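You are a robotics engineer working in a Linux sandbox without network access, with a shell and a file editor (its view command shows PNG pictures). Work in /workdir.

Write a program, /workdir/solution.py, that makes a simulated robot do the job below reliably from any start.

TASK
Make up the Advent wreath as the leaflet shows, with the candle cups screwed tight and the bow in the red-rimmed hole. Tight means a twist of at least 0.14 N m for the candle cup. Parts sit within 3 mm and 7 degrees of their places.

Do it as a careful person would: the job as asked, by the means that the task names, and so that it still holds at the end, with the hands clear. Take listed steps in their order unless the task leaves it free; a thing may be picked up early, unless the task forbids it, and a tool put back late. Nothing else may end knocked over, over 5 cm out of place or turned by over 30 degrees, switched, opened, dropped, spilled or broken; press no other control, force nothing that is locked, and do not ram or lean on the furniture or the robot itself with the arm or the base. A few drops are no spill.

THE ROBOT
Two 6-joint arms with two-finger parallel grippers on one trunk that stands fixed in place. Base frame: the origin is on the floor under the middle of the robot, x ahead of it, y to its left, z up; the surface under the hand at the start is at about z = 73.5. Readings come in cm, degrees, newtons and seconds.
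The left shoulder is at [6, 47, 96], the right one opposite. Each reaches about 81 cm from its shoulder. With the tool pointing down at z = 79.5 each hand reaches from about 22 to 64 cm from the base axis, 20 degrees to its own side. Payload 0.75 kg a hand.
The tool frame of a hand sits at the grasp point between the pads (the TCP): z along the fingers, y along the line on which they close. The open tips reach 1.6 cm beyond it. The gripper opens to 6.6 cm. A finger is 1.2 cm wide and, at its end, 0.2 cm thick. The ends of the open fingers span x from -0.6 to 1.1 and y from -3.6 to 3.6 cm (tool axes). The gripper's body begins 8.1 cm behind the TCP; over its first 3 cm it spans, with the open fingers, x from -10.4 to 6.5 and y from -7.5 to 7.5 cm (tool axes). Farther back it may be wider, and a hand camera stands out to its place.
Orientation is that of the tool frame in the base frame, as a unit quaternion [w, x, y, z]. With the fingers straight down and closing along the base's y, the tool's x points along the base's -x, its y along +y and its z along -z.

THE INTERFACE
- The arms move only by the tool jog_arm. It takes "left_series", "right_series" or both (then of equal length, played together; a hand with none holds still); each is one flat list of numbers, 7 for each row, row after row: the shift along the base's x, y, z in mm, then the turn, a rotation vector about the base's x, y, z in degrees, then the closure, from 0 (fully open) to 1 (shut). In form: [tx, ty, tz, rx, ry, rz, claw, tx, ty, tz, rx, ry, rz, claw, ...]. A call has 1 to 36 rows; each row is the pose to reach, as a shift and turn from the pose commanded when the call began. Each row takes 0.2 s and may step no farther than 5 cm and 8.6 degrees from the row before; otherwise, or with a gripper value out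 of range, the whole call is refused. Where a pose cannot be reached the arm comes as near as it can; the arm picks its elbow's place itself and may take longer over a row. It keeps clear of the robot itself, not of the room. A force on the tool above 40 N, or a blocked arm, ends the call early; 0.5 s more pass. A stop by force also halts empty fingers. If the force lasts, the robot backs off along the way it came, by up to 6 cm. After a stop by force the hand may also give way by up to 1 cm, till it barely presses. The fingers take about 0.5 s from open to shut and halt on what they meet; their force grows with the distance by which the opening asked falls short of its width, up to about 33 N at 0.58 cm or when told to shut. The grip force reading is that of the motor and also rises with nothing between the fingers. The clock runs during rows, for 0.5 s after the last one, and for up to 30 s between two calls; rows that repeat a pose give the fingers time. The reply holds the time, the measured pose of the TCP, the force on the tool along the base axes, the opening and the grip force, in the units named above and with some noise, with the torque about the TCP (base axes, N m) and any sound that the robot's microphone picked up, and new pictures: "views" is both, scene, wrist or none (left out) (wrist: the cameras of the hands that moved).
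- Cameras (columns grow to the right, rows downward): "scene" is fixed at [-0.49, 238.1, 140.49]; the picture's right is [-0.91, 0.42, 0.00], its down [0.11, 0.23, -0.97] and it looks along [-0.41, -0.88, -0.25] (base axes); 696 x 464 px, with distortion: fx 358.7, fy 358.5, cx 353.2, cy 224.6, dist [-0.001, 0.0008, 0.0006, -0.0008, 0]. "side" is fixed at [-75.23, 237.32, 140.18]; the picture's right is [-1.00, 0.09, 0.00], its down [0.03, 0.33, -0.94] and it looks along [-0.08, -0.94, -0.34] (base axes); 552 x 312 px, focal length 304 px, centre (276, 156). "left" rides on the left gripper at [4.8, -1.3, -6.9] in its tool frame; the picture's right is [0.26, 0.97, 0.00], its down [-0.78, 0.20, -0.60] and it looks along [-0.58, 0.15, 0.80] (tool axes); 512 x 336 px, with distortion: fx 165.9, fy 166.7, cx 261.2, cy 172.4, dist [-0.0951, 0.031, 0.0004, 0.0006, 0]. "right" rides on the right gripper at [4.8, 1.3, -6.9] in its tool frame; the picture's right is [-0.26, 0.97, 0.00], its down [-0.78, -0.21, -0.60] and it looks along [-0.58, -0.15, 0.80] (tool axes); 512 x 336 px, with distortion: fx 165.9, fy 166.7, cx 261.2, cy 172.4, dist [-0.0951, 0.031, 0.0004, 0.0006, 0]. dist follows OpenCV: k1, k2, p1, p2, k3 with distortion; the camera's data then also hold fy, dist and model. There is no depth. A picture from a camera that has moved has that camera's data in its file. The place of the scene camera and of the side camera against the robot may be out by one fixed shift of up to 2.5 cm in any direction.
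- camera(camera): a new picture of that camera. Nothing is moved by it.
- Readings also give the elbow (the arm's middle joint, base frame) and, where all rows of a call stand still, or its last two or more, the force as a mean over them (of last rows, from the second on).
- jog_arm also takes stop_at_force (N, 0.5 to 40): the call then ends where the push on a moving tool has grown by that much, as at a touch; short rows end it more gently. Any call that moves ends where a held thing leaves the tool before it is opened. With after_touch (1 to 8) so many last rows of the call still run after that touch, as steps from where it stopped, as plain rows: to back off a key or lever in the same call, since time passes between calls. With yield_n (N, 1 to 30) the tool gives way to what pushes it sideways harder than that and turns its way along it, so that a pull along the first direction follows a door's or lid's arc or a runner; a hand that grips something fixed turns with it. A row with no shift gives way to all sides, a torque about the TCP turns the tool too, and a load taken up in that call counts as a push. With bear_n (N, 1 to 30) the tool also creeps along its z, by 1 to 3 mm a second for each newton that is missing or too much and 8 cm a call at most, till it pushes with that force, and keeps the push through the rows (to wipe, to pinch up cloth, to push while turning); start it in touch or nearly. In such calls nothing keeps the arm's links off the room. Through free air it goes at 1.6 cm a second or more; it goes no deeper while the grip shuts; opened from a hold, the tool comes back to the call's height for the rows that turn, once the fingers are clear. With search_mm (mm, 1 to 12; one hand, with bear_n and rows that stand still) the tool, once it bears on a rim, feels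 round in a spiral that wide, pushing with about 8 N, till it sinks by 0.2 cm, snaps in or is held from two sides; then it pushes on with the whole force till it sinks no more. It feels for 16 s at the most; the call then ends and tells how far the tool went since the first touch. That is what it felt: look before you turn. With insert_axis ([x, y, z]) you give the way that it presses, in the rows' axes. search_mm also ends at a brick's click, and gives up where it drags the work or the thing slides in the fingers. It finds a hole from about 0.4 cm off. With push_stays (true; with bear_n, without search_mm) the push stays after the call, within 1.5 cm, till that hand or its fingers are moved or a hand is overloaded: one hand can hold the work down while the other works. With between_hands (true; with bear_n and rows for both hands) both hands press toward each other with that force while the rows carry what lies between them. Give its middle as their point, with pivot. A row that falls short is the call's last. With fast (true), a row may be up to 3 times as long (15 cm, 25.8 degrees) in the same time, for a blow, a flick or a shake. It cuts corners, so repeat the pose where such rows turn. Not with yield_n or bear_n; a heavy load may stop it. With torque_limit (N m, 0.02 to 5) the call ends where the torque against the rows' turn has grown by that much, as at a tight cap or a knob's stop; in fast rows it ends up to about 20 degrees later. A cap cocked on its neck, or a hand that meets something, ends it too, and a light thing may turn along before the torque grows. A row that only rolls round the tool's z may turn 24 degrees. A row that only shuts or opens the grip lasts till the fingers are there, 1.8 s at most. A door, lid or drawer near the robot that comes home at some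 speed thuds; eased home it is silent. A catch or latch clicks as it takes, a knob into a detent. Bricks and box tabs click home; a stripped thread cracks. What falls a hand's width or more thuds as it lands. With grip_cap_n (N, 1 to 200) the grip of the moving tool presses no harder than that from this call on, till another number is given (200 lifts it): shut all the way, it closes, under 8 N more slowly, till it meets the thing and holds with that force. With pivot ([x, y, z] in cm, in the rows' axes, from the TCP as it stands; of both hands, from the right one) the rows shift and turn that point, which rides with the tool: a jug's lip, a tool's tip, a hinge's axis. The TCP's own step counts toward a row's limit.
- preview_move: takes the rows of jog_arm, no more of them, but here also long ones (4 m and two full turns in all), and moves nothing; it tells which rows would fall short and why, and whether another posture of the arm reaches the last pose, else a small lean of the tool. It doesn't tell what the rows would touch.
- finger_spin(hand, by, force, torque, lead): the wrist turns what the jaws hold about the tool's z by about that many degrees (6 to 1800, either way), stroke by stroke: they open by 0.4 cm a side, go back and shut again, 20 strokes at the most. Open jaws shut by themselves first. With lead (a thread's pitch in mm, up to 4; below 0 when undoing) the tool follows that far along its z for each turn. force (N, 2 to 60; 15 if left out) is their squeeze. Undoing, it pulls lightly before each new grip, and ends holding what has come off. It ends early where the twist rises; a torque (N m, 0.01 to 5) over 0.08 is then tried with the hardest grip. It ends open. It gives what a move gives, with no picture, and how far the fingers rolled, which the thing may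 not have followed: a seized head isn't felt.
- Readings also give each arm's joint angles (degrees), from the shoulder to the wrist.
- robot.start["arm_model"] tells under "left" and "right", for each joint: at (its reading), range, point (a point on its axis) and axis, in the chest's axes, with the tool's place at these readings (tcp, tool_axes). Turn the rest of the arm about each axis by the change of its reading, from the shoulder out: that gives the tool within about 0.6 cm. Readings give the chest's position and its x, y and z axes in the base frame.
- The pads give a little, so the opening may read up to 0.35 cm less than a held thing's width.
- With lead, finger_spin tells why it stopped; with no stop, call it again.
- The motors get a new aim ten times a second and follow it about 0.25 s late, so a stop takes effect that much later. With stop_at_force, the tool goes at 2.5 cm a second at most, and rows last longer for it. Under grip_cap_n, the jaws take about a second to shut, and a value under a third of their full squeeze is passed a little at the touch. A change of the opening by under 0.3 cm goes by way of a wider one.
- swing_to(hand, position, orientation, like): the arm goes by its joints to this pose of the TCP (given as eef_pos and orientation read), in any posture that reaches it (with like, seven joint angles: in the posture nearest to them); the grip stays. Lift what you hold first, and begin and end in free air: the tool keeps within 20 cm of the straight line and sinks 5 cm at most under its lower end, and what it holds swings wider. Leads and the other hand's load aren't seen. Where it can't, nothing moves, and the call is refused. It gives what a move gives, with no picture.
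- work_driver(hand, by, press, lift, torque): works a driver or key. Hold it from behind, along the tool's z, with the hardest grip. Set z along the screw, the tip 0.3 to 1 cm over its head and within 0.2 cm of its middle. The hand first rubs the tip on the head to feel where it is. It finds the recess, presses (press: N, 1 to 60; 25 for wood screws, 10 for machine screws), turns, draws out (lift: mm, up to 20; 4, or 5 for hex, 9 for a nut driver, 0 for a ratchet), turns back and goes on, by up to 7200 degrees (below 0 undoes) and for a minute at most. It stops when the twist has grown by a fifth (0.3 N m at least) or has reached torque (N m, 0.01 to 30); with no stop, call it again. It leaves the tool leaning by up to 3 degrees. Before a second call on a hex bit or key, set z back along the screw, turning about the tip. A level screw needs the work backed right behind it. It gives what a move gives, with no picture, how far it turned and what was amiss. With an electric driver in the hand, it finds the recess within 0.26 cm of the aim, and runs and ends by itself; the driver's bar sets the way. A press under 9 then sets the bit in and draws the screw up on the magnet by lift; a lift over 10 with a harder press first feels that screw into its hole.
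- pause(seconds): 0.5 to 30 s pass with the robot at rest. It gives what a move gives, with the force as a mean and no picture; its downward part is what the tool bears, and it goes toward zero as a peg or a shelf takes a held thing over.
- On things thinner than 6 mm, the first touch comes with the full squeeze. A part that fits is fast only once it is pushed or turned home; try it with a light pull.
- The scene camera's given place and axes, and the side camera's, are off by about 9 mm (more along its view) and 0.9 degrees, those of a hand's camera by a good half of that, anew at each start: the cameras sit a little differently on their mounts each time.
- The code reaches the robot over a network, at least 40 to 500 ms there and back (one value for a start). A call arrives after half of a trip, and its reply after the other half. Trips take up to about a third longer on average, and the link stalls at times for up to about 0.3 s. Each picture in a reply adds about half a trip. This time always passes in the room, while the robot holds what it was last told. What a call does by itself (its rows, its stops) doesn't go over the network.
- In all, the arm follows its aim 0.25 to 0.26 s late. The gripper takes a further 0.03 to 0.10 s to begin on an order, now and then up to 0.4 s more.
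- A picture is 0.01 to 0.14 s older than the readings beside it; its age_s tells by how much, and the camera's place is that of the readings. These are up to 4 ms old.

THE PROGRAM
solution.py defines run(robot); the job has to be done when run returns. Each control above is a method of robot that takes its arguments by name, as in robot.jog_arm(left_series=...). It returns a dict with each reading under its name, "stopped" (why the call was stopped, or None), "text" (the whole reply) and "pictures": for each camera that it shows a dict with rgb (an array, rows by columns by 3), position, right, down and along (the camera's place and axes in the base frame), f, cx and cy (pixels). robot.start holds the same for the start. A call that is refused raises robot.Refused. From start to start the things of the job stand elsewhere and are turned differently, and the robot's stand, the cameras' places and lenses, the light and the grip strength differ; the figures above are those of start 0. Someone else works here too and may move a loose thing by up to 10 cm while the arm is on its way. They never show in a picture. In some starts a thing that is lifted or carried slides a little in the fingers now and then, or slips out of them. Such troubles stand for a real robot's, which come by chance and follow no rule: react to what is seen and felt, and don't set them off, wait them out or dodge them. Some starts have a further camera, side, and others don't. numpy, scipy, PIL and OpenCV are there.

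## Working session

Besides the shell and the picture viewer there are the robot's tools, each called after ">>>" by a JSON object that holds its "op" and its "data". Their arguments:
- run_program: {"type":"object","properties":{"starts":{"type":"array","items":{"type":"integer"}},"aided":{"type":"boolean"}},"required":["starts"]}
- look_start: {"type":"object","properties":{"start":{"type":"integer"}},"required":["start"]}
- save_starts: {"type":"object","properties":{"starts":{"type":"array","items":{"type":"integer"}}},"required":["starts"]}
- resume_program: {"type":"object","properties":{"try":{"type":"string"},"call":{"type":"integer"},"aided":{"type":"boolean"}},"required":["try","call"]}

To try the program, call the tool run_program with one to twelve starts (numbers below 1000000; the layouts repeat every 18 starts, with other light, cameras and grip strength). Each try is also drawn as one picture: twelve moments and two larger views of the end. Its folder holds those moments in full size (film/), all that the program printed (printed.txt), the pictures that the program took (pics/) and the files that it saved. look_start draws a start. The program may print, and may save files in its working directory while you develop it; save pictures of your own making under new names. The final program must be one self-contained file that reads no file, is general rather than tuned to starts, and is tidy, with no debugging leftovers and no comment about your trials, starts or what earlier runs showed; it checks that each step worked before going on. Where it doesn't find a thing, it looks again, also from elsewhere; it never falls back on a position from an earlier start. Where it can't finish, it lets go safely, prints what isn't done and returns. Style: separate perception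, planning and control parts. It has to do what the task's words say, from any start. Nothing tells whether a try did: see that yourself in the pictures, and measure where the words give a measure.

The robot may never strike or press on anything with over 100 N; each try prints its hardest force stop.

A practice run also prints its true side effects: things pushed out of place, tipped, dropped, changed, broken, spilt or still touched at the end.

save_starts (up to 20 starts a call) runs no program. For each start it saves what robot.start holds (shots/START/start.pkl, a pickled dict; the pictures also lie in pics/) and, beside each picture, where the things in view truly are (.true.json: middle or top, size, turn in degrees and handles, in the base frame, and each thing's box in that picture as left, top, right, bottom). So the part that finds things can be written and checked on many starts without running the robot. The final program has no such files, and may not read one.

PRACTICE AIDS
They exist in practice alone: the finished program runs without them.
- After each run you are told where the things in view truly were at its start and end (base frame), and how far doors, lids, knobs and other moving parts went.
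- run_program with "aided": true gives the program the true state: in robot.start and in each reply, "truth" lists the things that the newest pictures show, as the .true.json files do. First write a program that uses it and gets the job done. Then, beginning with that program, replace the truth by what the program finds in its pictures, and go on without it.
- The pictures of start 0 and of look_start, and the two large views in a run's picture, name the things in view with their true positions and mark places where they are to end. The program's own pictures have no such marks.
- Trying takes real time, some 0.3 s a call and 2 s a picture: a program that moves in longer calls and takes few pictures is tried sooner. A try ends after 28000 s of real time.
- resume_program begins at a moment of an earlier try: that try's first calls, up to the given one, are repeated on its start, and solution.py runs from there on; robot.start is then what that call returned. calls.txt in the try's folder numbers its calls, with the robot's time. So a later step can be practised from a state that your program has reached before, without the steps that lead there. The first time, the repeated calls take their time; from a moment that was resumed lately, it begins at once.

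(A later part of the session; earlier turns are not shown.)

```bash
cd /workdir; cat src/60_control.py; cat dev/x4.py
```

```text
# ======================================================================
# Control: moving the arms in true coordinates
# ======================================================================

class Trouble(Exception):
    """Something went otherwise than planned, and the step has to begin afresh."""


class Arms:
    """Turns true joint paths into rows, allowing for zero errors, sag and the joints' dead band."""

    SAG = np.array([0.17, 0.15])
    DEAD_BAND = np.array([0.27, 0.12, 0.38, 0.12, 0.12, 0.25])
    LOADED_BAND = 0.085
    ROWS = 36

    def __init__(self, robot, kinematics, calibration):
        self.robot, self.kinematics, self.calibration = robot, kinematics, calibration
        self.reply = robot.start
        self.aim = {side: self.reading(side) - self.sag(side, self.reading(side)) for side in SIDES}
        self.claw = dict.fromkeys(SIDES, 0.0)
        self.held = dict.fromkeys(SIDES)

    def reading(self, side):
        """Joint readings, sharpened by the finer reading of the tool's place."""
        q = np.array(self.reply[side + "_joint angles"], float)[Kinematics.MOVING]
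        place, _, pivots, spins = self.kinematics[side].chain(q)
        jacobian = np.cross(spins, place - pivots).T * RAD
        miss = np.array(self.reply[side + "_eef_pos"]) - place
        return q + jacobian.T @ np.linalg.solve(jacobian @ jacobian.T + 0.1 * np.eye(3), miss)

    def joints(self, side):
        q = self.reading(side)
        return q + self.calibration.joint_error(side, q)

    def pose(self, side):
        return self.kinematics[side].forward(self.joints(side))

    def gap(self, side):
        return self.reply[side + "_finger_gap"]

    def force(self, side):
        return np.array(self.reply[side + "_wrist_force"])

    def sag(self, side, q):
        return np.r_[0, self.SAG * self.kinematics[side].load(q), 0, 0, 0]

    def dead_band(self, side, q):
        return self.DEAD_BAND + np.r_[0, self.LOADED_BAND * abs(self.kinematics[side].load(q)[0]), 0, 0, 0, 0]

    def resync(self, side):
        """Bring the idea of the commanded joints within the dead band of where the arm rests."""
        q = self.reading(side)
        rest, room = q - self.sag(side, q), self.dead_band(side, q) + 0.1
        self.aim[side] = np.clip(self.aim[side], rest - room, rest + room)

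    def views(self):
        pictures = self.reply["pictures"]
        return {side: self.calibration.adopt(View(pictures[side], side, self.reading(side), self.gap(side)))
                for side in SIDES if side in pictures}

    def look(self, sides):
        """Pictures from some hands, once they stand still."""
        still = {side + "_series": 2 * ([0.0] * 6 + [self.claw[side]]) for side in sides}
        self.reply = self.robot.jog_arm(**still, views="wrist")
        return self.views()

    def commands(self, side, path):
        """Commanded joints that bring the true joints along a path."""
        q = self.reading(side)
        play = self.aim[side] - q + self.sag(side, q)
        commands = []
        for true in path:
            wanted = true - self.calibration.joint_error(side, true)
            step = wanted - q
            share = np.clip(np.abs(step) / 0.08, 0, 1)
            play = play + share * (np.sign(step) * self.dead_band(side, wanted) - play)
            q = wanted
            commands.append(q - self.sag(side, q) + play)
        return commands

    def subdivide(self, side, commands, pace):
        """Add commands in between so that no row is longer than the pace allows."""
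        forward = self.kinematics[side].forward
        dense, previous = [], self.aim[side]
        for q in commands:
            fine = np.linspace(previous, q, 2 + int(np.abs(q - previous).max() / 2))
            poses = [forward(point) for point in fine]
            cost = np.cumsum([0] + [max(norm(b[0] - a[0]) / 4.5, norm(turn_vector(b[1] @ a[1].T)) / 7.8,
                                        np.abs(fine[1] - fine[0]).max() / 10) / pace
                                    for a, b in zip(poses, poses[1:])]) + 1e-6 * np.arange(len(fine))
            shares = np.interp(np.linspace(0, cost[-1], 1 + int(np.ceil(cost[-1])))[1:], cost,
                               np.linspace(0, 1, len(fine)))
            dense += [previous + share * (q - previous) for share in shares]
            previous = q
        return dense

    def send(self, side, commands, picture=False, **options):
        """Play commanded joints as rows. Returns False if they were stopped."""
        forward = self.kinematics[side].forward
        for first in range(0, len(commands), self.ROWS):
            chunk = commands[first:first + self.ROWS]
            origin, axes = forward(self.aim[side])
            series = [float(value) for place, turned in map(forward, chunk)
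                      for value in (*(10 * (place - origin)), *turn_vector(turned @ axes.T), self.claw[side])]
            if picture and first + self.ROWS >= len(commands):
                options["views"] = "wrist"
            self.reply = self.robot.jog_arm(**{side + "_series": series}, **options)
            self.aim[side] = chunk[-1]
            if self.reply["stopped"]:
                self.resync(side)
                return False
        return True

    def follow(self, side, path, pace=1.0, settle=1, learn=0.5, **options):
        """Run a true joint path; in free air, learn from where it ends. Returns False if it was stopped."""
        commands = self.subdivide(side, self.commands(side, path), pace)
        if not self.send(side, commands + commands[-1:] * settle, **options):
            return False
        self.aim[side] = self.aim[side] - learn * np.clip(path[-1] - self.joints(side), -1.5, 1.5)
        return True

    def line(self, side, place, axes=None, step=1.5):
        """True joint path along a straight line from the present pose, or None if it leaves the reach."""
        origin, start = self.pose(side)
        spin = np.zeros(3) if axes is None else turn_vector(axes @ start.T)
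        count = int(np.ceil(max(norm(place - origin) / step, norm(spin) / 6, 1e-3)))
        path, previous = [], self.joints(side)
        for share in np.arange(1, count + 1) / count:
            previous = self.kinematics[side].inverse(origin + share * (place - origin), turn(share * spin) @ start,
                                                     previous)
            if previous is None:
                return None
            path.append(previous)
        return path

    def point(self, side, local):
        place, axes = self.pose(side)
        return place + axes @ local

    def nudge(self, side, shift=(0, 0, 0), spin=(0, 0, 0), rows=1, hold=0, **options):
        """Plain rows from the commanded pose, for work in contact."""
        shift, spin = np.asarray(shift, float), np.asarray(spin, float)
        shares = np.minimum(np.arange(1, rows + hold + 1) / rows, 1)
        series = [float(value) for share in shares for value in (*(10 * share * shift), *(share * spin),
                                                                  self.claw[side])]
        place, axes = self.kinematics[side].forward(self.aim[side])
        aim = self.kinematics[side].inverse(place + shift, turn(spin) @ axes, self.aim[side])
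        if aim is not None:
            self.aim[side] = aim
        self.reply = self.robot.jog_arm(**{side + "_series": series}, **options)
        if self.reply["stopped"] or "bear_n" in options:
            self.resync(side)
        return self.reply

    def set_gap(self, side, gap, hold=1, **options):
        self.claw[side] = float(np.clip(1 - gap / OPEN, 0, 1))
        return self.nudge(side, hold=hold, **options)

    def slide(self, side, shift, pace=0.4, **options):
        """Shift the tool along a straight line. Returns False if it can't or was stopped."""
        path = self.line(side, self.pose(side)[0] + shift)
        return path is not None and self.follow(side, path, pace, **options)

    def lower(self, side, local, depth, lag):
        """Go down in small steps till a point has sunk by a depth or trails its command by a lag. Returns how far."""
        start, asked, sunk = self.point(side, local)[2], 0.0, 0.0
        while sunk < depth and asked - sunk < lag:
            self.nudge(side, -0.25 * UP, rows=2)
            asked, sunk = asked + 0.25, start - self.point(side, local)[2]
            trace("      lower", asked, round(sunk, 2), self.point(side, local), self.force(side), self.gap(side))  # dev
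        return sunk


class Plumb:
    """Lands a held part's foot on a spot. Each joint always arrives from one side, so errors repeat and are learnt."""

    BACK_OFF = np.array([0.5, 0.4, 0.5, 0.7, 0.5, 0.7])

    def __init__(self, arms, side, axes):
        self.arms, self.side, self.axes = arms, side, axes
        self.error, self.rehearsals = np.zeros(3), 0
        place, _, pivots, spins = arms.kinematics[side].chain(arms.joints(side))
        rising = np.linalg.solve(np.vstack([np.cross(spins, place - pivots).T, spins.T]), np.r_[UP, 0, 0, 0])
        self.back_off = np.copysign(self.BACK_OFF, rising)

    def foot(self):
        return self.arms.point(self.side, self.arms.held[self.side].foot)

    def down(self, goal, run):
        """Postures that bring the foot straight down onto a goal."""
        place, q = goal - self.error - self.axes @ self.arms.held[self.side].foot, self.arms.joints(self.side)
        path = [self.arms.kinematics[self.side].inverse(place + height * UP, self.axes, q)
                for height in np.linspace(run, 0, 1 + int(np.ceil(run / 0.3)))]
        if any(posture is None for posture in path):
            raise Trouble("out of reach")
        return path

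    def land(self, goal, run):
        """Rise, back off and come down the last run to a goal. Returns how far from it the foot ends."""
        arms, side = self.arms, self.side
        rise = arms.line(side, arms.pose(side)[0] + max(goal[2] + run - self.foot()[2], 0.1) * UP, step=0.7) or []
        path = self.down(goal, run)
        if not arms.follow(side, rise + 2 * [path[0] + self.back_off] + path, learn=0):
            raise Trouble(arms.reply["stopped"])
        return self.foot() - goal

    def rehearse(self, goal, run):
        miss = self.land(goal, run)
        self.rehearsals += 1
        self.error += miss * max(0.6, 1 / self.rehearsals)
        return miss

    def press(self, depth):
        """Go on down by a depth. Returns how far the foot followed."""
        before = self.foot()
        self.arms.nudge(self.side, -depth * UP, rows=int(np.ceil(depth / 0.2)), hold=1)
        return before[2] - self.foot()[2]

    def sway(self, depth, shifts, rolls):
        """Go on down by a depth while the wrist alone, which has least play, shifts the foot and rolls."""
        arms, side = self.arms, self.side
        kinematics, aim = arms.kinematics[side], arms.aim[side]
        place, axes = kinematics.forward(aim)
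        low = kinematics.inverse(place - depth * UP, axes, aim)
        if low is None:
            raise Trouble("out of reach")
        _, _, pivots, spins = kinematics.chain(arms.joints(side))
        levers = np.cross(spins, self.foot() - pivots)[3:5, :2] * RAD
        bends = shifts[:, :2] @ np.linalg.pinv(levers)
        bends += 0.8 * arms.DEAD_BAND[3:5] * np.tanh(10 * np.diff(bends, axis=0, prepend=0)) * np.any(shifts, axis=1)[:, None]
        commands = np.linspace(aim, low, len(rolls) + 1)[1:] + np.c_[np.zeros((len(rolls), 3)), bends, rolls]
        if not arms.send(side, [*commands, low]):
            raise Trouble(arms.reply["stopped"])


class Screwing:
    """Turns a cup clockwise stroke by stroke, learning to keep the fingers on its axis."""

    RUN_IN, RISE, PUSH = 8.0, 0.5, 0.2

    def __init__(self, arms, side, pivot, local, span):
        self.arms, self.side, self.pivot, self.local = arms, side, pivot, local
        self.axes = arms.pose(side)[1]
        self.ends = np.array([span[0], span[1] - self.RUN_IN])
        self.errors = np.zeros((2, 3))

    def angle(self):
        return turn_vector(self.arms.pose(self.side)[1] @ self.axes.T)[2]

    def miss(self):
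        return self.arms.point(self.side, self.local) - self.pivot

    def twist(self):
        """The torque of the wrist's last joint, its own friction included."""
        return -np.dot(self.arms.reply[self.side + "_wrist_torque"], self.arms.pose(self.side)[1][:, 2])

    def path(self, angles, heights, step):
        """Postures through some angles and heights."""
        stations = np.r_[0, np.cumsum(np.maximum(np.ceil(np.abs(np.diff(angles)) / step), 1))]
        path, q = [], self.arms.joints(self.side)
        for station in np.arange(stations[-1]) + 1:
            angle, height = np.interp(station, stations, angles), np.interp(station, stations, heights)
            error = [np.interp(angle, self.ends, column) for column in self.errors.T]
            axes = about_z(angle) @ self.axes
            q = self.arms.kinematics[self.side].inverse(self.pivot + height * UP - error - axes @ self.local, axes, q)
            if q is None:
                raise Trouble("out of reach")
            path.append(q)
        return path

    def wind_back(self):
        """Let go, swing back, and grip anew."""
        arms, side, start = self.arms, self.side, self.ends[1]
        arms.set_gap(side, opening("cup"), hold=0)
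        for _ in range(3):
            now = self.angle()
            path = self.path([now, now, start + self.RUN_IN, start], [0, self.RISE, self.RISE, 0], 7.5)
            path.insert(-2, path[-3])
            if not arms.follow(side, path, learn=0):
                raise Trouble(arms.reply["stopped"])
            miss = self.miss()
            self.errors += 0.8 * miss
            trace("      back", miss, arms.force(side))  # dev
            if norm(miss) < 0.2:
                break
        arms.set_gap(side, 0, hold=0)

    def turn(self, torque, most=360.0, step=4.0):
        """One stroke. Returns how far it turned, and whether the twist ended it."""
        arms, side, start = self.arms, self.side, self.angle()
        path = self.path([start, max(self.ends[0], start - most)], [-self.PUSH / 2, -self.PUSH], step)
        ran = arms.follow(side, path, settle=0, learn=0, torque_limit=torque)
        if ran and most > 90:
            self.errors[0, :2] += 0.6 * self.miss()[:2]
        return start - self.angle(), not ran
def pattern(plumb,variant,scale=1.0):
    arms=plumb.arms; held=arms.held[plumb.side]; t=np.arange(1,19); ph=t*np.pi/3; env=np.minimum(1,np.minimum(t/3,(19-t)/6))*scale
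    lever=max(abs(held.foot[0]),0.3); own=frame(UP,plumb.axes[:,1]); X,Y=own[:,0],own[:,1]; Z=np.zeros((18,3))
    roll=lambda d: min(d/lever/RAD,8.5)*env*np.sin(ph)
    circle=lambda r,e=env: r*e[:,None]*(np.sin(ph)[:,None]*Y+np.cos(ph)[:,None]*X)
    if held.kind=='cup':
        return {0:(Z,roll(1)),1:(circle(0.13),roll(1)),2:(circle(0.25,np.minimum(t/13,(19-t)/5)*scale),roll(1))}[variant]
    return {0:(Z,roll(0.24)),1:(Z,roll(0.45)),2:(0.18*(env*np.sin(ph))[:,None]*Y,0*t),3:(circle(0.13),roll(0.1))}[variant]
def trial(job,steps,count):
    arms=job.arms; job.survey(job.calibrate()); rng=np.random.default_rng(START)
    def seat(self,side,site):
        kind=arms.held[side].kind; plumb,offset=self.hover(side,site,0),0; self.watch(side,site); name={'red':'red b'}.get(kind,kind)
        for k in range(count+8):
            plumb,offset=self.line_up(side,site,plumb,offset,0.4 if k else 0.8); mouth=self.mouth(site,kind)+offset; v=(k+START)%4
            if k>=count and kind=='cup': v=2
            d=heading(rng.uniform(0,360))*rng.choice([0,0.1,0.17])*(k<count)
            for n in range(2):
                dry=10*plumb.rehearse(mouth+d+0.25*UP,1.5)
                if norm(dry)<1: break
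            plumb.land(mouth+d-0.3*UP,2.05); own=frame(UP,plumb.axes[:,1]); at=lambda:10*(plumb.foot()-mouth)@own; a=at(); F1=arms.force(side)[2]
            if kind=='cup' and v==3: arms.nudge(side,rows=2,bear_n=4,search_mm=4,insert_axis=[0,0,-1]); trace('     ',said(arms.reply))
            else: plumb.sway(0.25,*pattern(plumb,v))
            b=at(); F2=arms.force(side)[2]; c=None
            if b[2]<-3.5 and kind!='cup': plumb.sway(0.8,*pattern(plumb,v,0.5)); c=at()
            arms.look([other(side)])
            trace('PECK',kind,v,'aim',(10*d@own)[:2],'a',a,'b',b,'c',c,'Fz',np.array([F1,F2,arms.force(side)[2]]),true_of(name,mouth))
            if k>=count-1 and b[2]<-3.5: break
        if kind=='cup': self.screw(side,mouth)
        else:
            for j in range(3): plumb.sway(0.6,*pattern(plumb,0,0.4)); trace('    in',at(),arms.force(side))
        self.let_go(side); r=self.confirm(side,site,kind); trace('    true',true_of(name,mouth),true_of('ring',mouth)); return r
    def screw(self,side,mouth):
        held=arms.held[side]; grips,_=grips_for('cup',True); g=min(grips,key=lambda g:angle_between(g.axis,held.axis))
        local=np.array([0,0,1.0]); height=(local-g.foot)@g.axis; pivot=arms.point(side,held.foot); pivot[2]=mouth[2]-0.5+height
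        self.park(other(side)); arms.set_gap(side,0,hold=0,grip_cap_n=40)
        span=self.planner.sweep(side,pivot,local,arms.pose(side)[1]); S=Screwing(arms,side,pivot,local,span); trace('    span',span,'lean',angle_between(g.axis,-UP),height,S.miss(),arms.joints(side))
        total=0; free=[]
        for k in range(36):
            S.wind_back(); gap=arms.gap(side); G=arms.reply[side+'_grasp_force']; t0=S.twist(); a0,stop=S.turn(0.3,12); t1=S.twist(); a=0
            if k<2 or t1<np.median(free)+0.1: a,stop=S.turn(0.12)
            t2=S.twist(); total+=a+a0; trace('    turned %d %d %d %s'%(a0,a,total,stop),'twist',np.array([t0,t1,t2]),'gap',gap,G,S.miss())
            if stop or k>=2 and t2>np.median(free)+0.1: break
            free+=[t1,t2]
        for k in range(8):
            if S.angle()<S.ends[0]+8: S.wind_back()
            arms.follow(side,S.path([S.angle(),S.angle()-3.5],[-0.1,-0.1],1.8),settle=0,learn=0); t=S.twist(); arms.look([side]); trace('    more %.1f'%S.angle(),t,S.twist(),true_of('cup',mouth),true_of('ring',mouth))
            if t>np.median(free)+0.3: break
    Job.seat=seat; Job.screw=screw
    for site,kind in steps: job.fill(site,kind)
def exp(job):
    trial(job,*{1:([(12,'cup'),(12,'pink')],6),2:([(5,'cup'),(5,'purple')],8),3:([(1,'cup'),(1,'purple')],8),4:([(8,'cup'),(8,'purple')],6),
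     5:([(0,'bow'),(4,'cone'),(3,'red')],8),6:([(9,'cone'),(0,'bow'),(6,'gold')],8),7:([(7,'gold'),(11,'cone'),(0,'bow')],8),8:([(10,'red'),(2,'cone'),(7,'gold')],8),
     9:([(2,'cone'),(3,'red'),(0,'bow')],8),11:([(0,'bow'),(9,'cone'),(10,'red')],8)}[START])
```

```bash
cd /workdir; cat src/40_perception.py src/45_world.py
```

```text
# ======================================================================
# Perception: the parts, by matching their outlines in several views
# ======================================================================

RANDOM = np.random.default_rng(0)


def ramp(x, none, full):
    return np.clip((x - none) / (full - none), 0, 1)


def chroma(rgb):
    """Redness, and green against magenta, which shadows leave unchanged."""
    r, g, b = np.moveaxis(np.log(rgb + 4), -1, 0)
    return r - g, 2 * g - r - b


def grain(rgb):
    """Texture in every direction at once, which straight edges lack."""
    grey = np.log(rgb.mean(axis=2) + 8)
    dx, dy = cv2.Sobel(grey, cv2.CV_32F, 1, 0) / 8, cv2.Sobel(grey, cv2.CV_32F, 0, 1) / 8
    xx, xy, yy = (cv2.GaussianBlur(product, (0, 0), 1.5) for product in (dx * dx, dx * dy, dy * dy))
    return np.sqrt(np.maximum((xx + yy) / 2 - np.hypot((xx - yy) / 2, xy), 0))


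def material_maps(rgb, white):
    """How much each pixel looks like each material, with the board's chroma as the white balance."""
    rgb = rgb.astype(np.float32)
    smooth = cv2.GaussianBlur(rgb, (0, 0), 0.6)
    redness, tint = (channel - np.float32(level) for channel, level in zip(chroma(smooth), white))
    blueness = -redness - tint
    rough = grain(rgb)
    warm = ramp(redness, -0.17, -0.09)
    red = ramp(redness, 0.35, 0.6) * ramp(tint, -0.3, -0.5) * ramp(blueness - redness, -0.25, -0.45)
    green = ramp(redness, -0.2, -0.32) * ramp(tint, 0.05, 0.2)
    gold = ramp(tint, 0.17, 0.33) * ramp(redness, -0.3, -0.2)
    glare = ramp(smooth[..., 1], 240, 250) * ramp(cv2.GaussianBlur(gold, (0, 0), 4), 0.1, 0.25)
    wax = ramp(tint, -0.3, -0.45) * ramp(blueness - redness, -0.55, -0.35)
    violet = ramp(cv2.GaussianBlur(wax * (blueness - redness), (0, 0), 2) / (cv2.GaussianBlur(wax, (0, 0), 2) + 1e-3),
                  0.15, 0.3)
    dull = warm * ramp(tint, -0.55, -0.4) * (1 - red)
    brown = ramp(tint, -0.04, -0.1)
    scaly = ramp(rough, 0.08, 0.14) * ramp(tint, 0.15, 0.05)
    maps = {"red": red, "gold": np.maximum(gold, glare), "purple": wax * violet, "pink": wax * (1 - violet),
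            "cone": dull * ramp(rough, 0.02, 0.045) * np.maximum(brown, scaly),
            "wood": warm * ramp(tint, -0.02, 0.07) * ramp(tint, 0.5, 0.35),
            "rack": dull * brown * ramp(blueness, 0.3, 0.2) * ramp(redness, -0.08, -0.02),
            "grey": ramp(blueness, 0.1, 0.17) * ramp(redness, -0.03, -0.09) * (1 - green),
            "green": green, "bare": 1 - green}
    return np.array([maps[material] for material in MATERIALS], np.float32)


def sample(image, pixels):
    """An image's values at any array of pixels; zero outside it."""
    flat = np.clip(pixels, -9, 30000).astype(np.float32).reshape(-1, 2)
    padded = np.resize(flat, (len(flat) // 1000 + 1, min(len(flat), 1000), 2))
    values = cv2.remap(image, padded, None, cv2.INTER_LINEAR).reshape(-1, *image.shape[2:])
    return values[:len(flat)].reshape(pixels.shape[:-1] + image.shape[2:])


def board_chroma(views, centre):
    """The colour of the board inside the wreath, as a camera shows it."""
    points = centre + np.vstack([radius * heading(np.arange(0, 360, 30)) for radius in (1.5, 3.5, 5.5)])
    colours = np.vstack([sample(view.rgb, view.project(points)) for view in views]).astype(np.float32)
    return np.median(chroma(colours[(colours[:, 0] > 100) & (colours[:, 0] < 250)]), axis=1)


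def covered(view, hulls):
    """The same view with the convex hulls of some sets of points struck from what it can see."""
    mask = np.ones((view.height, view.width), np.uint8)
    for points in hulls:
        points = points[(points - view.place) @ view.axes[:, 2] > 0.5]
        if len(points) > 2:
            pixels = np.clip(view.project(points), -3000, 3000).astype(np.int32)
            cv2.fillConvexPoly(mask, cv2.convexHull(pixels), 0)
    view = copy.copy(view)
    view.clear = view.clear * cv2.erode(mask, np.ones((3, 3), np.uint8), borderValue=0)
    return view


def finger_hulls(place, axes, gap):
    return [place + finger_corners(gap, sign) @ axes.T for sign in (1, -1)]


def prepared(view, white):
    """The view with its material maps, and a mask of what its own fingers leave clear."""
    view.maps = np.uint8(255 * material_maps(view.rgb, white))
    view.clear = np.ones((view.height, view.width), np.uint8)
    return covered(view, finger_hulls(*view.tool, view.gap))


def outline_in(view, shape, centres, axes):
    """Outline pixels of many poses of a shape, their outward step per cm, their pieces and their lengths."""
    sight = unit(view.place - centres)
    along = np.sum(sight * axes, axis=1)
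    facing = unit(sight - along[:, None] * axes + 1e-6)
    frames = np.stack([facing, np.cross(axes, facing), axes], axis=1).astype(np.float32)
    rows = shape.outlines[(np.arccos(np.clip(along, -0.9999, 0.9999)) / np.pi * Shape.SLANTS).astype(int)]
    points = centres[:, None].astype(np.float32) + rows[..., :3] @ frames
    pixels = view.project(points)
    outward = 10 * (view.project(points + 0.1 * rows[..., 3:6] @ frames) - pixels)
    return pixels, outward, rows[..., 6].astype(int), rows[..., 7]


def evidence(view, shape, centres, axes, reach, stem=1.5):
    """For each outline point: how well the picture supports it (about -1 to 1), and its weight."""
    pixels, outward, pieces, lengths = outline_in(view, shape, centres, axes)
    thin = np.array([profile[:, 1].max() < 0.6 for profile in shape.profiles])[pieces]
    pixel = unit(outward)
    step = np.where(thin[..., None], min(reach, 0.15), reach) * outward + 0.5 * pixel
    sheet = view.maps.reshape(-1, view.width)
    layer = np.stack([np.zeros_like(pieces), view.height * np.array(shape.materials)[pieces]], axis=-1)
    inner, outer = (sample(sheet, pixels + layer + sign * step) / np.float32(255) for sign in (-1, 1))
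    across = sample(view.rgb, pixels + 0.9 * pixel).astype(np.float32), sample(view.rgb, pixels - 0.9 * pixel)
    contrast = norm(across[0] - across[1]) / (norm(across[0] + across[1]) + 40)
    edge = contrast / (contrast + 0.06)
    support = 0.6 * (inner - outer) + 0.5 * (inner - 0.8) + 1.2 * (edge - 0.45)
    seen = sample(view.clear, pixels - step) * sample(view.clear, pixels + step)
    return support, lengths * seen * np.where(thin, stem, 1)


def match(shape, views, centres, axes, reach, stem=1.5):
    """Total support of many poses of a shape, in cm of outline."""
    axes = np.broadcast_to(axes, centres.shape)
    return sum(np.sum(np.multiply(*evidence(view, shape, centres, axes, reach, stem)), axis=1) for view in views)


def quality(part, views):
    """Mean support along the outline that the views show; less if they show little of it."""
    found = [evidence(view, part.shape, part.centre[None], part.axis[None], 0.2) for view in views]
    whole = part.shape.outlines[..., 7].sum(axis=1).mean()
    return sum(np.sum(support * weights) for support, weights in found) / (
        sum(np.sum(weights) for _, weights in found) + 0.2 * whole)


def breed(score, guesses, shake, rounds=14, brood=160):
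    """Improve guesses by mixing the best; score(guesses, reach) looks ever closer. Returns the best and its score."""
    for left in np.linspace(1, 0, rounds):
        scores = score(guesses, 0.06 + 0.24 * left)
        best = guesses[np.argsort(-scores)[:int(10 + 22 * left)]]
        a, b, c = best[RANDOM.integers(len(best), size=(3, brood))]
        noise = RANDOM.normal(size=a.shape) * (0.012 + 0.13 * left ** 2) * shake
        guesses = np.vstack([best, a + RANDOM.uniform(0, 0.8, (brood, 1)) * (b - c) + noise])
    return best[norm(best - best[0]) < 0.3].mean(axis=0), scores.max()


def fit(kind, views, centres, axes, prior, upright=False, stem=1.5):
    """The pose of a part that the views and a prior support most, starting from guesses. Returns it and its score."""
    shape = SHAPES[kind]
    lever = max(shape.middle - 1, 2.0)

    def score(poses, reach):
        places, pointers = poses[:, :3], unit(poses[:, 3:])
        slack = (norm(poses[:, 3:]) - lever) ** 2
        return match(shape, views, places, pointers, reach, stem) + prior(places, pointers) - slack

    guesses = np.hstack([centres, lever * np.broadcast_to(UP if upright else axes, centres.shape)])
    best, total = breed(score, guesses, np.repeat([1, 0 if upright else 1.5], 3))
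    part = Part(kind, best[:3], best[3:])
    part.quality = quality(part, views)
    return part, total


def scatter(spread, count=500):
    return RANDOM.normal(size=(count, 3)) * spread


def fit_resting(kind, views, near, world):
    """A part near a given point that stands or lies on the table, the board or a rack."""
    shape = SHAPES[kind]

    def prior(centres, axes):
        lowest = centres[:, 2] - shape.depth(axes) - world.board
        floating = np.where(axes[:, 2] > 0.9, 5 * len(views) * np.maximum(lowest - 0.5, 0), 1.5 * np.clip(lowest - 0.7, 0, 2))
        return (-12 * np.maximum(-1.3 - lowest, 0) - floating - 3 * (axes[:, 2] < -0.7)
                - 3 * np.maximum(norm(centres - near) - 0.6 * shape.middle, 0))

    upright, support = fit(kind, views, np.r_[near[:2], world.board + shape.middle] + scatter(0.6), UP, prior, True)
    best, most = upright, support + 0.3 * shape.middle * len(views)
    centre, spread = near, 0.7
    for _ in range(3):
        part, support = fit(kind, views, centre + scatter(spread, 700), unit(scatter(1, 700)), prior)
        if support > most:
            best, most = part, support
        centre, spread = best.centre, 0.08 if kind in ("gold", "red") else 0.3
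    return best


def fit_held(expected, views, tool, spread):
    """A part in the fingers, within about a spread (cm) of where it is expected."""
    place, axes = tool

    def prior(centres, pointers):
        grasp = centres + np.sum((place - centres) * pointers, axis=1)[:, None] * pointers
        return -(((grasp - place) @ axes[:, 1] / 0.5) ** 2 + (norm(centres - expected.centre) / (2 * spread)) ** 2
                 + (norm(pointers - expected.axis) * 1.5 / spread) ** 2)

    guesses = expected.centre + scatter(spread / 2, 800), unit(expected.axis + scatter(spread / 3, 800))
    return fit(expected.kind, views, *guesses, prior, stem=3.0)[0]


def offset_of(part, view, within):
    """The shift across the line of sight that lays a known part on its picture, and how well it then fits."""
    across = np.array(basis(unit(part.centre - view.place)))

    def score(shifts, reach):
        return match(part.shape, [view], part.centre + shifts @ across, part.axis, reach) - (norm(shifts) / within) ** 2

    steps = np.arange(-within, within + 0.01, 0.1)
    shift = breed(score, np.array(list(itertools.product(steps, steps))), 0.5, rounds=8, brood=80)[0] @ across
    return shift, quality(part.moved(shift, np.eye(3)), [view])


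def consensus(views, points, materials):
    """How much the views agree that points are of each material, and how many views' worth see them."""
    total, weight = 0, 0
    for view in views:
        pixels, offset = view.project(points), view.place - points
        share = sample(view.clear, pixels) * ramp(norm(offset), 50, 28) * ramp(offset[..., 2] / norm(offset), 0.3, 0.7)
        total = total + share * [sample(view.maps[MATERIALS.index(name)], pixels) / 255 for name in materials]
        weight = weight + share
    return total / (weight + 0.1), weight


def best_views(views, point, count=4):
    """The nearest views that show all round a point, from different sides."""
    ring = point + np.vstack([2.2 * heading(np.arange(0, 360, 45)), [UP, -UP]])
    costs = np.array([norm(view.place - point) + 60 * (1 - sample(view.clear, view.project(ring)).mean())
                      for view in views])
    sights = unit([view.place - point for view in views])
    chosen = []
    while len(chosen) < count and costs.min() < (50 if len(chosen) < 2 else 42):
        chosen.append(costs.argmin())
        costs += 10 * ramp(angle_between(sights, sights[chosen[-1]]), 25, 5)
        costs[chosen[-1]] = np.inf
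    return [views[index] for index in chosen]


def detect(views, world, wanted, area):
    """Loose parts within an area (low and high corner); wanted says how many of each kind there may be."""
    looks = {"red": ("red", "bow"), "gold": ("gold", "cup"), "cone": ("cone",), "purple": ("purple",), "pink": ("pink",)}
    looks = {material: kinds for material, kinds in looks.items() if any(wanted.get(kind) for kind in kinds)}
    levels = world.board + np.array([0.7, 1.9, 3.3, 4.7, 7.0, 10.0])
    grid = np.stack(np.meshgrid(*(np.arange(low, high, 0.5) for low, high in np.transpose(area)), levels,
                                indexing="ij"), axis=-1)
    votes, weight = consensus(views, grid, list(looks))
    open_air = (world.fixed_distance(grid.reshape(-1, 3)).reshape(weight.shape) > 0.3) * ramp(weight, 0.6, 1.4)
    found = []
    for kinds, vote in zip(looks.values(), votes):
        vote = ndimage.gaussian_filter(vote * open_air, (1.3, 1.3, 0))
        if kinds[0] in CANDLES:
            vote[..., -2] = 1.2 * vote[..., -3:].mean(axis=-1)
        else:
            vote[..., -2] = 0
        vote[..., -1] = 0
        peaks = (vote == ndimage.maximum_filter(vote, (5, 5, 11))) & (vote > 0.25)
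        for point in grid[peaks][np.argsort(-vote[peaks])][:6 + 2 * sum(wanted.get(kind, 0) for kind in kinds)]:
            near = best_views(views, point, 6 if kinds[0] in CANDLES else 4)
            if len(near) >= 2 and all(part.distance(point) > 0.3 for part in world.parts()):
                found += [fit_resting(kind, near, point, world) for kind in kinds]
    parts, others = [], []
    for part in sorted(found, key=lambda part: -part.quality):
        if part.quality > 0.3 and all(max(rival.distance(part.centre), part.distance(rival.centre)) > 0.5
                                      for rival in parts + others + world.parts()):
            room = sum(rival.kind == part.kind for rival in parts) < wanted.get(part.kind, 0)
            (parts if room else others).append(part)
    return parts


def fit_wreath(views, world, slide, twist):
    """The shift and turn of the wreath, within given bounds, that lay its marks and parts on the views."""
    groups = collections.defaultdict(list)
    for index in range(len(SITES)):
        groups[world.topmost(index).kind].append(world.topmost(index).centre - world.centre)

    def score(guesses, reach):
        total = -np.sum((guesses / [slide, slide, RING * twist * RAD]) ** 2, axis=1)
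        for kind, offsets in groups.items():
            centres = world.centre + apply(about_z(guesses[:, 2, None] / RING / RAD), offsets) + guesses[:, None] * [1, 1, 0]
            support = match(SHAPES[kind], views, centres.reshape(-1, 3), UP, reach) / SHAPES[kind].width
            total += support.reshape(len(guesses), -1).sum(axis=1)
        return total

    guesses = RANDOM.uniform(-1, 1, (700, 3)) * [slide, slide, RING * twist * RAD]
    x, y, arc = breed(score, guesses, 1.0, rounds=8, brood=60)[0]
    return np.array([x, y, 0]), arc / RING / RAD


def ring_centre(views, world):
    """Where the green ring lies, however far it was moved."""
    (green,), weight = consensus(views, world.level(2.0), ["green"])
    radius = np.hypot(*np.mgrid[-70:71, -70:71]) * world.CELL
    band = np.float32(np.abs(radius - RING) < 2.7) - 0.7 * np.float32(np.abs(np.abs(radius - RING) - 4.2) < 1)
    fit = cv2.filter2D(np.float32(green), -1, band, borderType=cv2.BORDER_CONSTANT)
    return np.r_[world.cells[np.unravel_index(fit.argmax(), fit.shape)], world.centre[2]]


# ======================================================================
# Perception: what stands where
# ======================================================================

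class World:
    """The wreath, the parts and the fixed things round them, as distances for the planner."""

    CELL = 0.25
    BOARD, RACK, RIM = 0.9, 2.5, 3.0
    CUP_SEAT = 0.05
    LEAFLET_DEPTH, LEAFLET_HEIGHT = 22.0, 27.0
    TRUNK_FRONT, TRUNK_TOP = 16.5, 89.0
    TABLE_DEPTH, TABLE_WIDTH = 46.0, 68.0

    def __init__(self, calibration):
        self.centre, self.yaw = calibration.values[:3].copy(), calibration.values[3]
        self.board = self.centre[2] - self.RIM
        self.area = np.array([[self.TRUNK_FRONT + 2, self.centre[1] - 66], [self.centre[0] + 38, self.centre[1] + 62]])
        self.cells = np.stack(np.meshgrid(*(np.arange(low, high, self.CELL) for low, high in self.area.T),
                                          indexing="ij"), axis=-1)
        self.to_board = np.zeros(self.cells.shape[:2], np.float32)
        self.to_rack = self.to_board + 50
        self.leaflet = self.centre[0] + RING + 4, self.centre[1] - 22, self.centre[1] + 22
        self.corner = self.centre[:2] + [self.TABLE_DEPTH, -self.TABLE_WIDTH]
        self.headroom = 14.0
        self.loose, self.seated = [], {}

    def site(self, index):
        return self.centre + RING * heading(BEARINGS[index] + self.yaw)

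    def mark(self, index):
        return standing("hole" if SITES[index][1] == "hole" else "disc", self.site(index))

    def seat(self, index, kind):
        """Where a part belongs."""
        height = -2.2 if kind in PICKS else self.CUP_SEAT + (1.1 if kind in CANDLES else 0)
        return standing(kind, self.site(index) + height * UP)

    def topmost(self, index):
        return self.seat(index, self.seated[index][-1]) if self.seated.get(index) else self.mark(index)

    def parts(self):
        return self.loose + [self.seat(index, kind) for index, kinds in self.seated.items() for kind in kinds]

    def level(self, height):
        return np.concatenate([self.cells, np.full(self.cells.shape[:2] + (1,), self.board + height)], axis=-1)

    def map_leaflet(self, views):
        """The leaflet is the pale thing that stands on the board behind the wreath."""
        (grey,), _ = consensus(views, self.level(0), ["grey"])
        x, y = self.cells[:, 0, 0], self.cells[0, :, 1]
        rows = np.flatnonzero((grey[:, np.abs(y - self.centre[1]) < 10].mean(axis=1) > 0.4) & (x > self.centre[0] + RING))
        if len(rows):
            pale = (grey[rows[0]:rows[0] + 8].mean(axis=0) > 0.3) & (np.abs(y - self.centre[1]) < 30)
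            labels, _ = ndimage.label(ndimage.binary_closing(pale, iterations=12))
            span = y[labels == np.bincount(labels[labels > 0], minlength=1).argmax()]
            self.leaflet = x[rows[0]] - 1.0, span.min() - 0.5, span.max() + 0.5

    def map_ground(self, views):
        """Where the board ends and where the racks stand."""
        views = [covered(view, [hull for part in self.loose for hull in part.hull(0.15)]) for view in views]
        (grey,), weight = consensus(views, self.level(0), ["grey"])
        weight = np.minimum(weight, 1)
        table = ndimage.gaussian_filter(grey * weight, 4) > 0.55 * ndimage.gaussian_filter(weight, 4) + 1e-3
        self.to_board = np.float32(self.CELL * ndimage.distance_transform_edt(table))
        (rack,), weight = consensus(views, self.level(self.RACK - 0.2), ["rack"])
        rack = ndimage.binary_opening(ndimage.binary_closing((rack > 0.55) & (weight > 0.5), iterations=3), iterations=2)
        self.to_rack = np.float32(self.CELL * ndimage.distance_transform_edt(~rack))
        self.headroom = 0.0

    def slab_distance(self, points, to_edge, top):
        aside = sample(to_edge, (points[:, 1::-1] - self.area[0, ::-1]) / self.CELL)
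        inside = np.all((points[:, :2] > self.area[0]) & (points[:, :2] < self.area[1] - self.CELL), axis=1)
        above = points[:, 2] - top
        return np.where(inside, np.where(aside > 0, np.hypot(aside, np.maximum(above, 0)), above), 50)

    def fixed_distance(self, points):
        """To the leaflet, the wreath, the robot's trunk, the walls and the spool in their corner."""
        x, y, z = points.T
        front, right, left = self.leaflet
        half, height = self.LEAFLET_DEPTH / 2, self.LEAFLET_HEIGHT
        slope = (np.abs(x - front - half) * height + (z - self.board - height) * half) / np.hypot(half, height)
        aside = np.maximum(right - y, y - left)
        leaflet = np.hypot(np.maximum(slope, 0), np.maximum(aside, 0)) + np.minimum(np.maximum(slope, aside), 0)
        out = np.maximum(np.abs(np.hypot(x - self.centre[0], y - self.centre[1]) - RING) - 1.2, 0)
        wreath = np.hypot(out, np.maximum(z - self.centre[2] + 1.7, 0)) - 1.7
        trunk = np.maximum(x - self.TRUNK_FRONT, z - self.TRUNK_TOP)
        back, side = self.corner[0] - x, y - self.corner[1]
        spool = np.maximum(np.hypot(back - 9, side - 9) - 7.5, z - self.board - 8)
        return np.min([leaflet, wreath, trunk, back, side, spool], axis=0)

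    def distance(self, points, without=(), give=0.0):
        """To the nearest thing, leaving out some loose parts and letting the others yield by a give."""
        nearest = np.minimum(self.fixed_distance(points), points[:, 2] - self.board - self.headroom + self.BOARD)
        low = np.flatnonzero(points[:, 2] < self.board + 23)
        points, least = points[low], nearest[low]
        if len(low):
            least = np.minimum(least, self.slab_distance(points, self.to_board, self.board))
            least = np.minimum(least, self.slab_distance(points, self.to_rack, self.board + self.RACK))
        for part in self.parts():
            if part not in without:
                reach = part.shape.middle + 5
                near = np.flatnonzero((np.abs(points[:, 0] - part.centre[0]) < reach)
                                      & (np.abs(points[:, 1] - part.centre[1]) < reach))
                yields = give if part in self.loose and part.kind not in CANDLES else 0
                least[near] = np.minimum(least[near], part.distance(points[near]) + yields)
        nearest[low] = least
        return nearest
```

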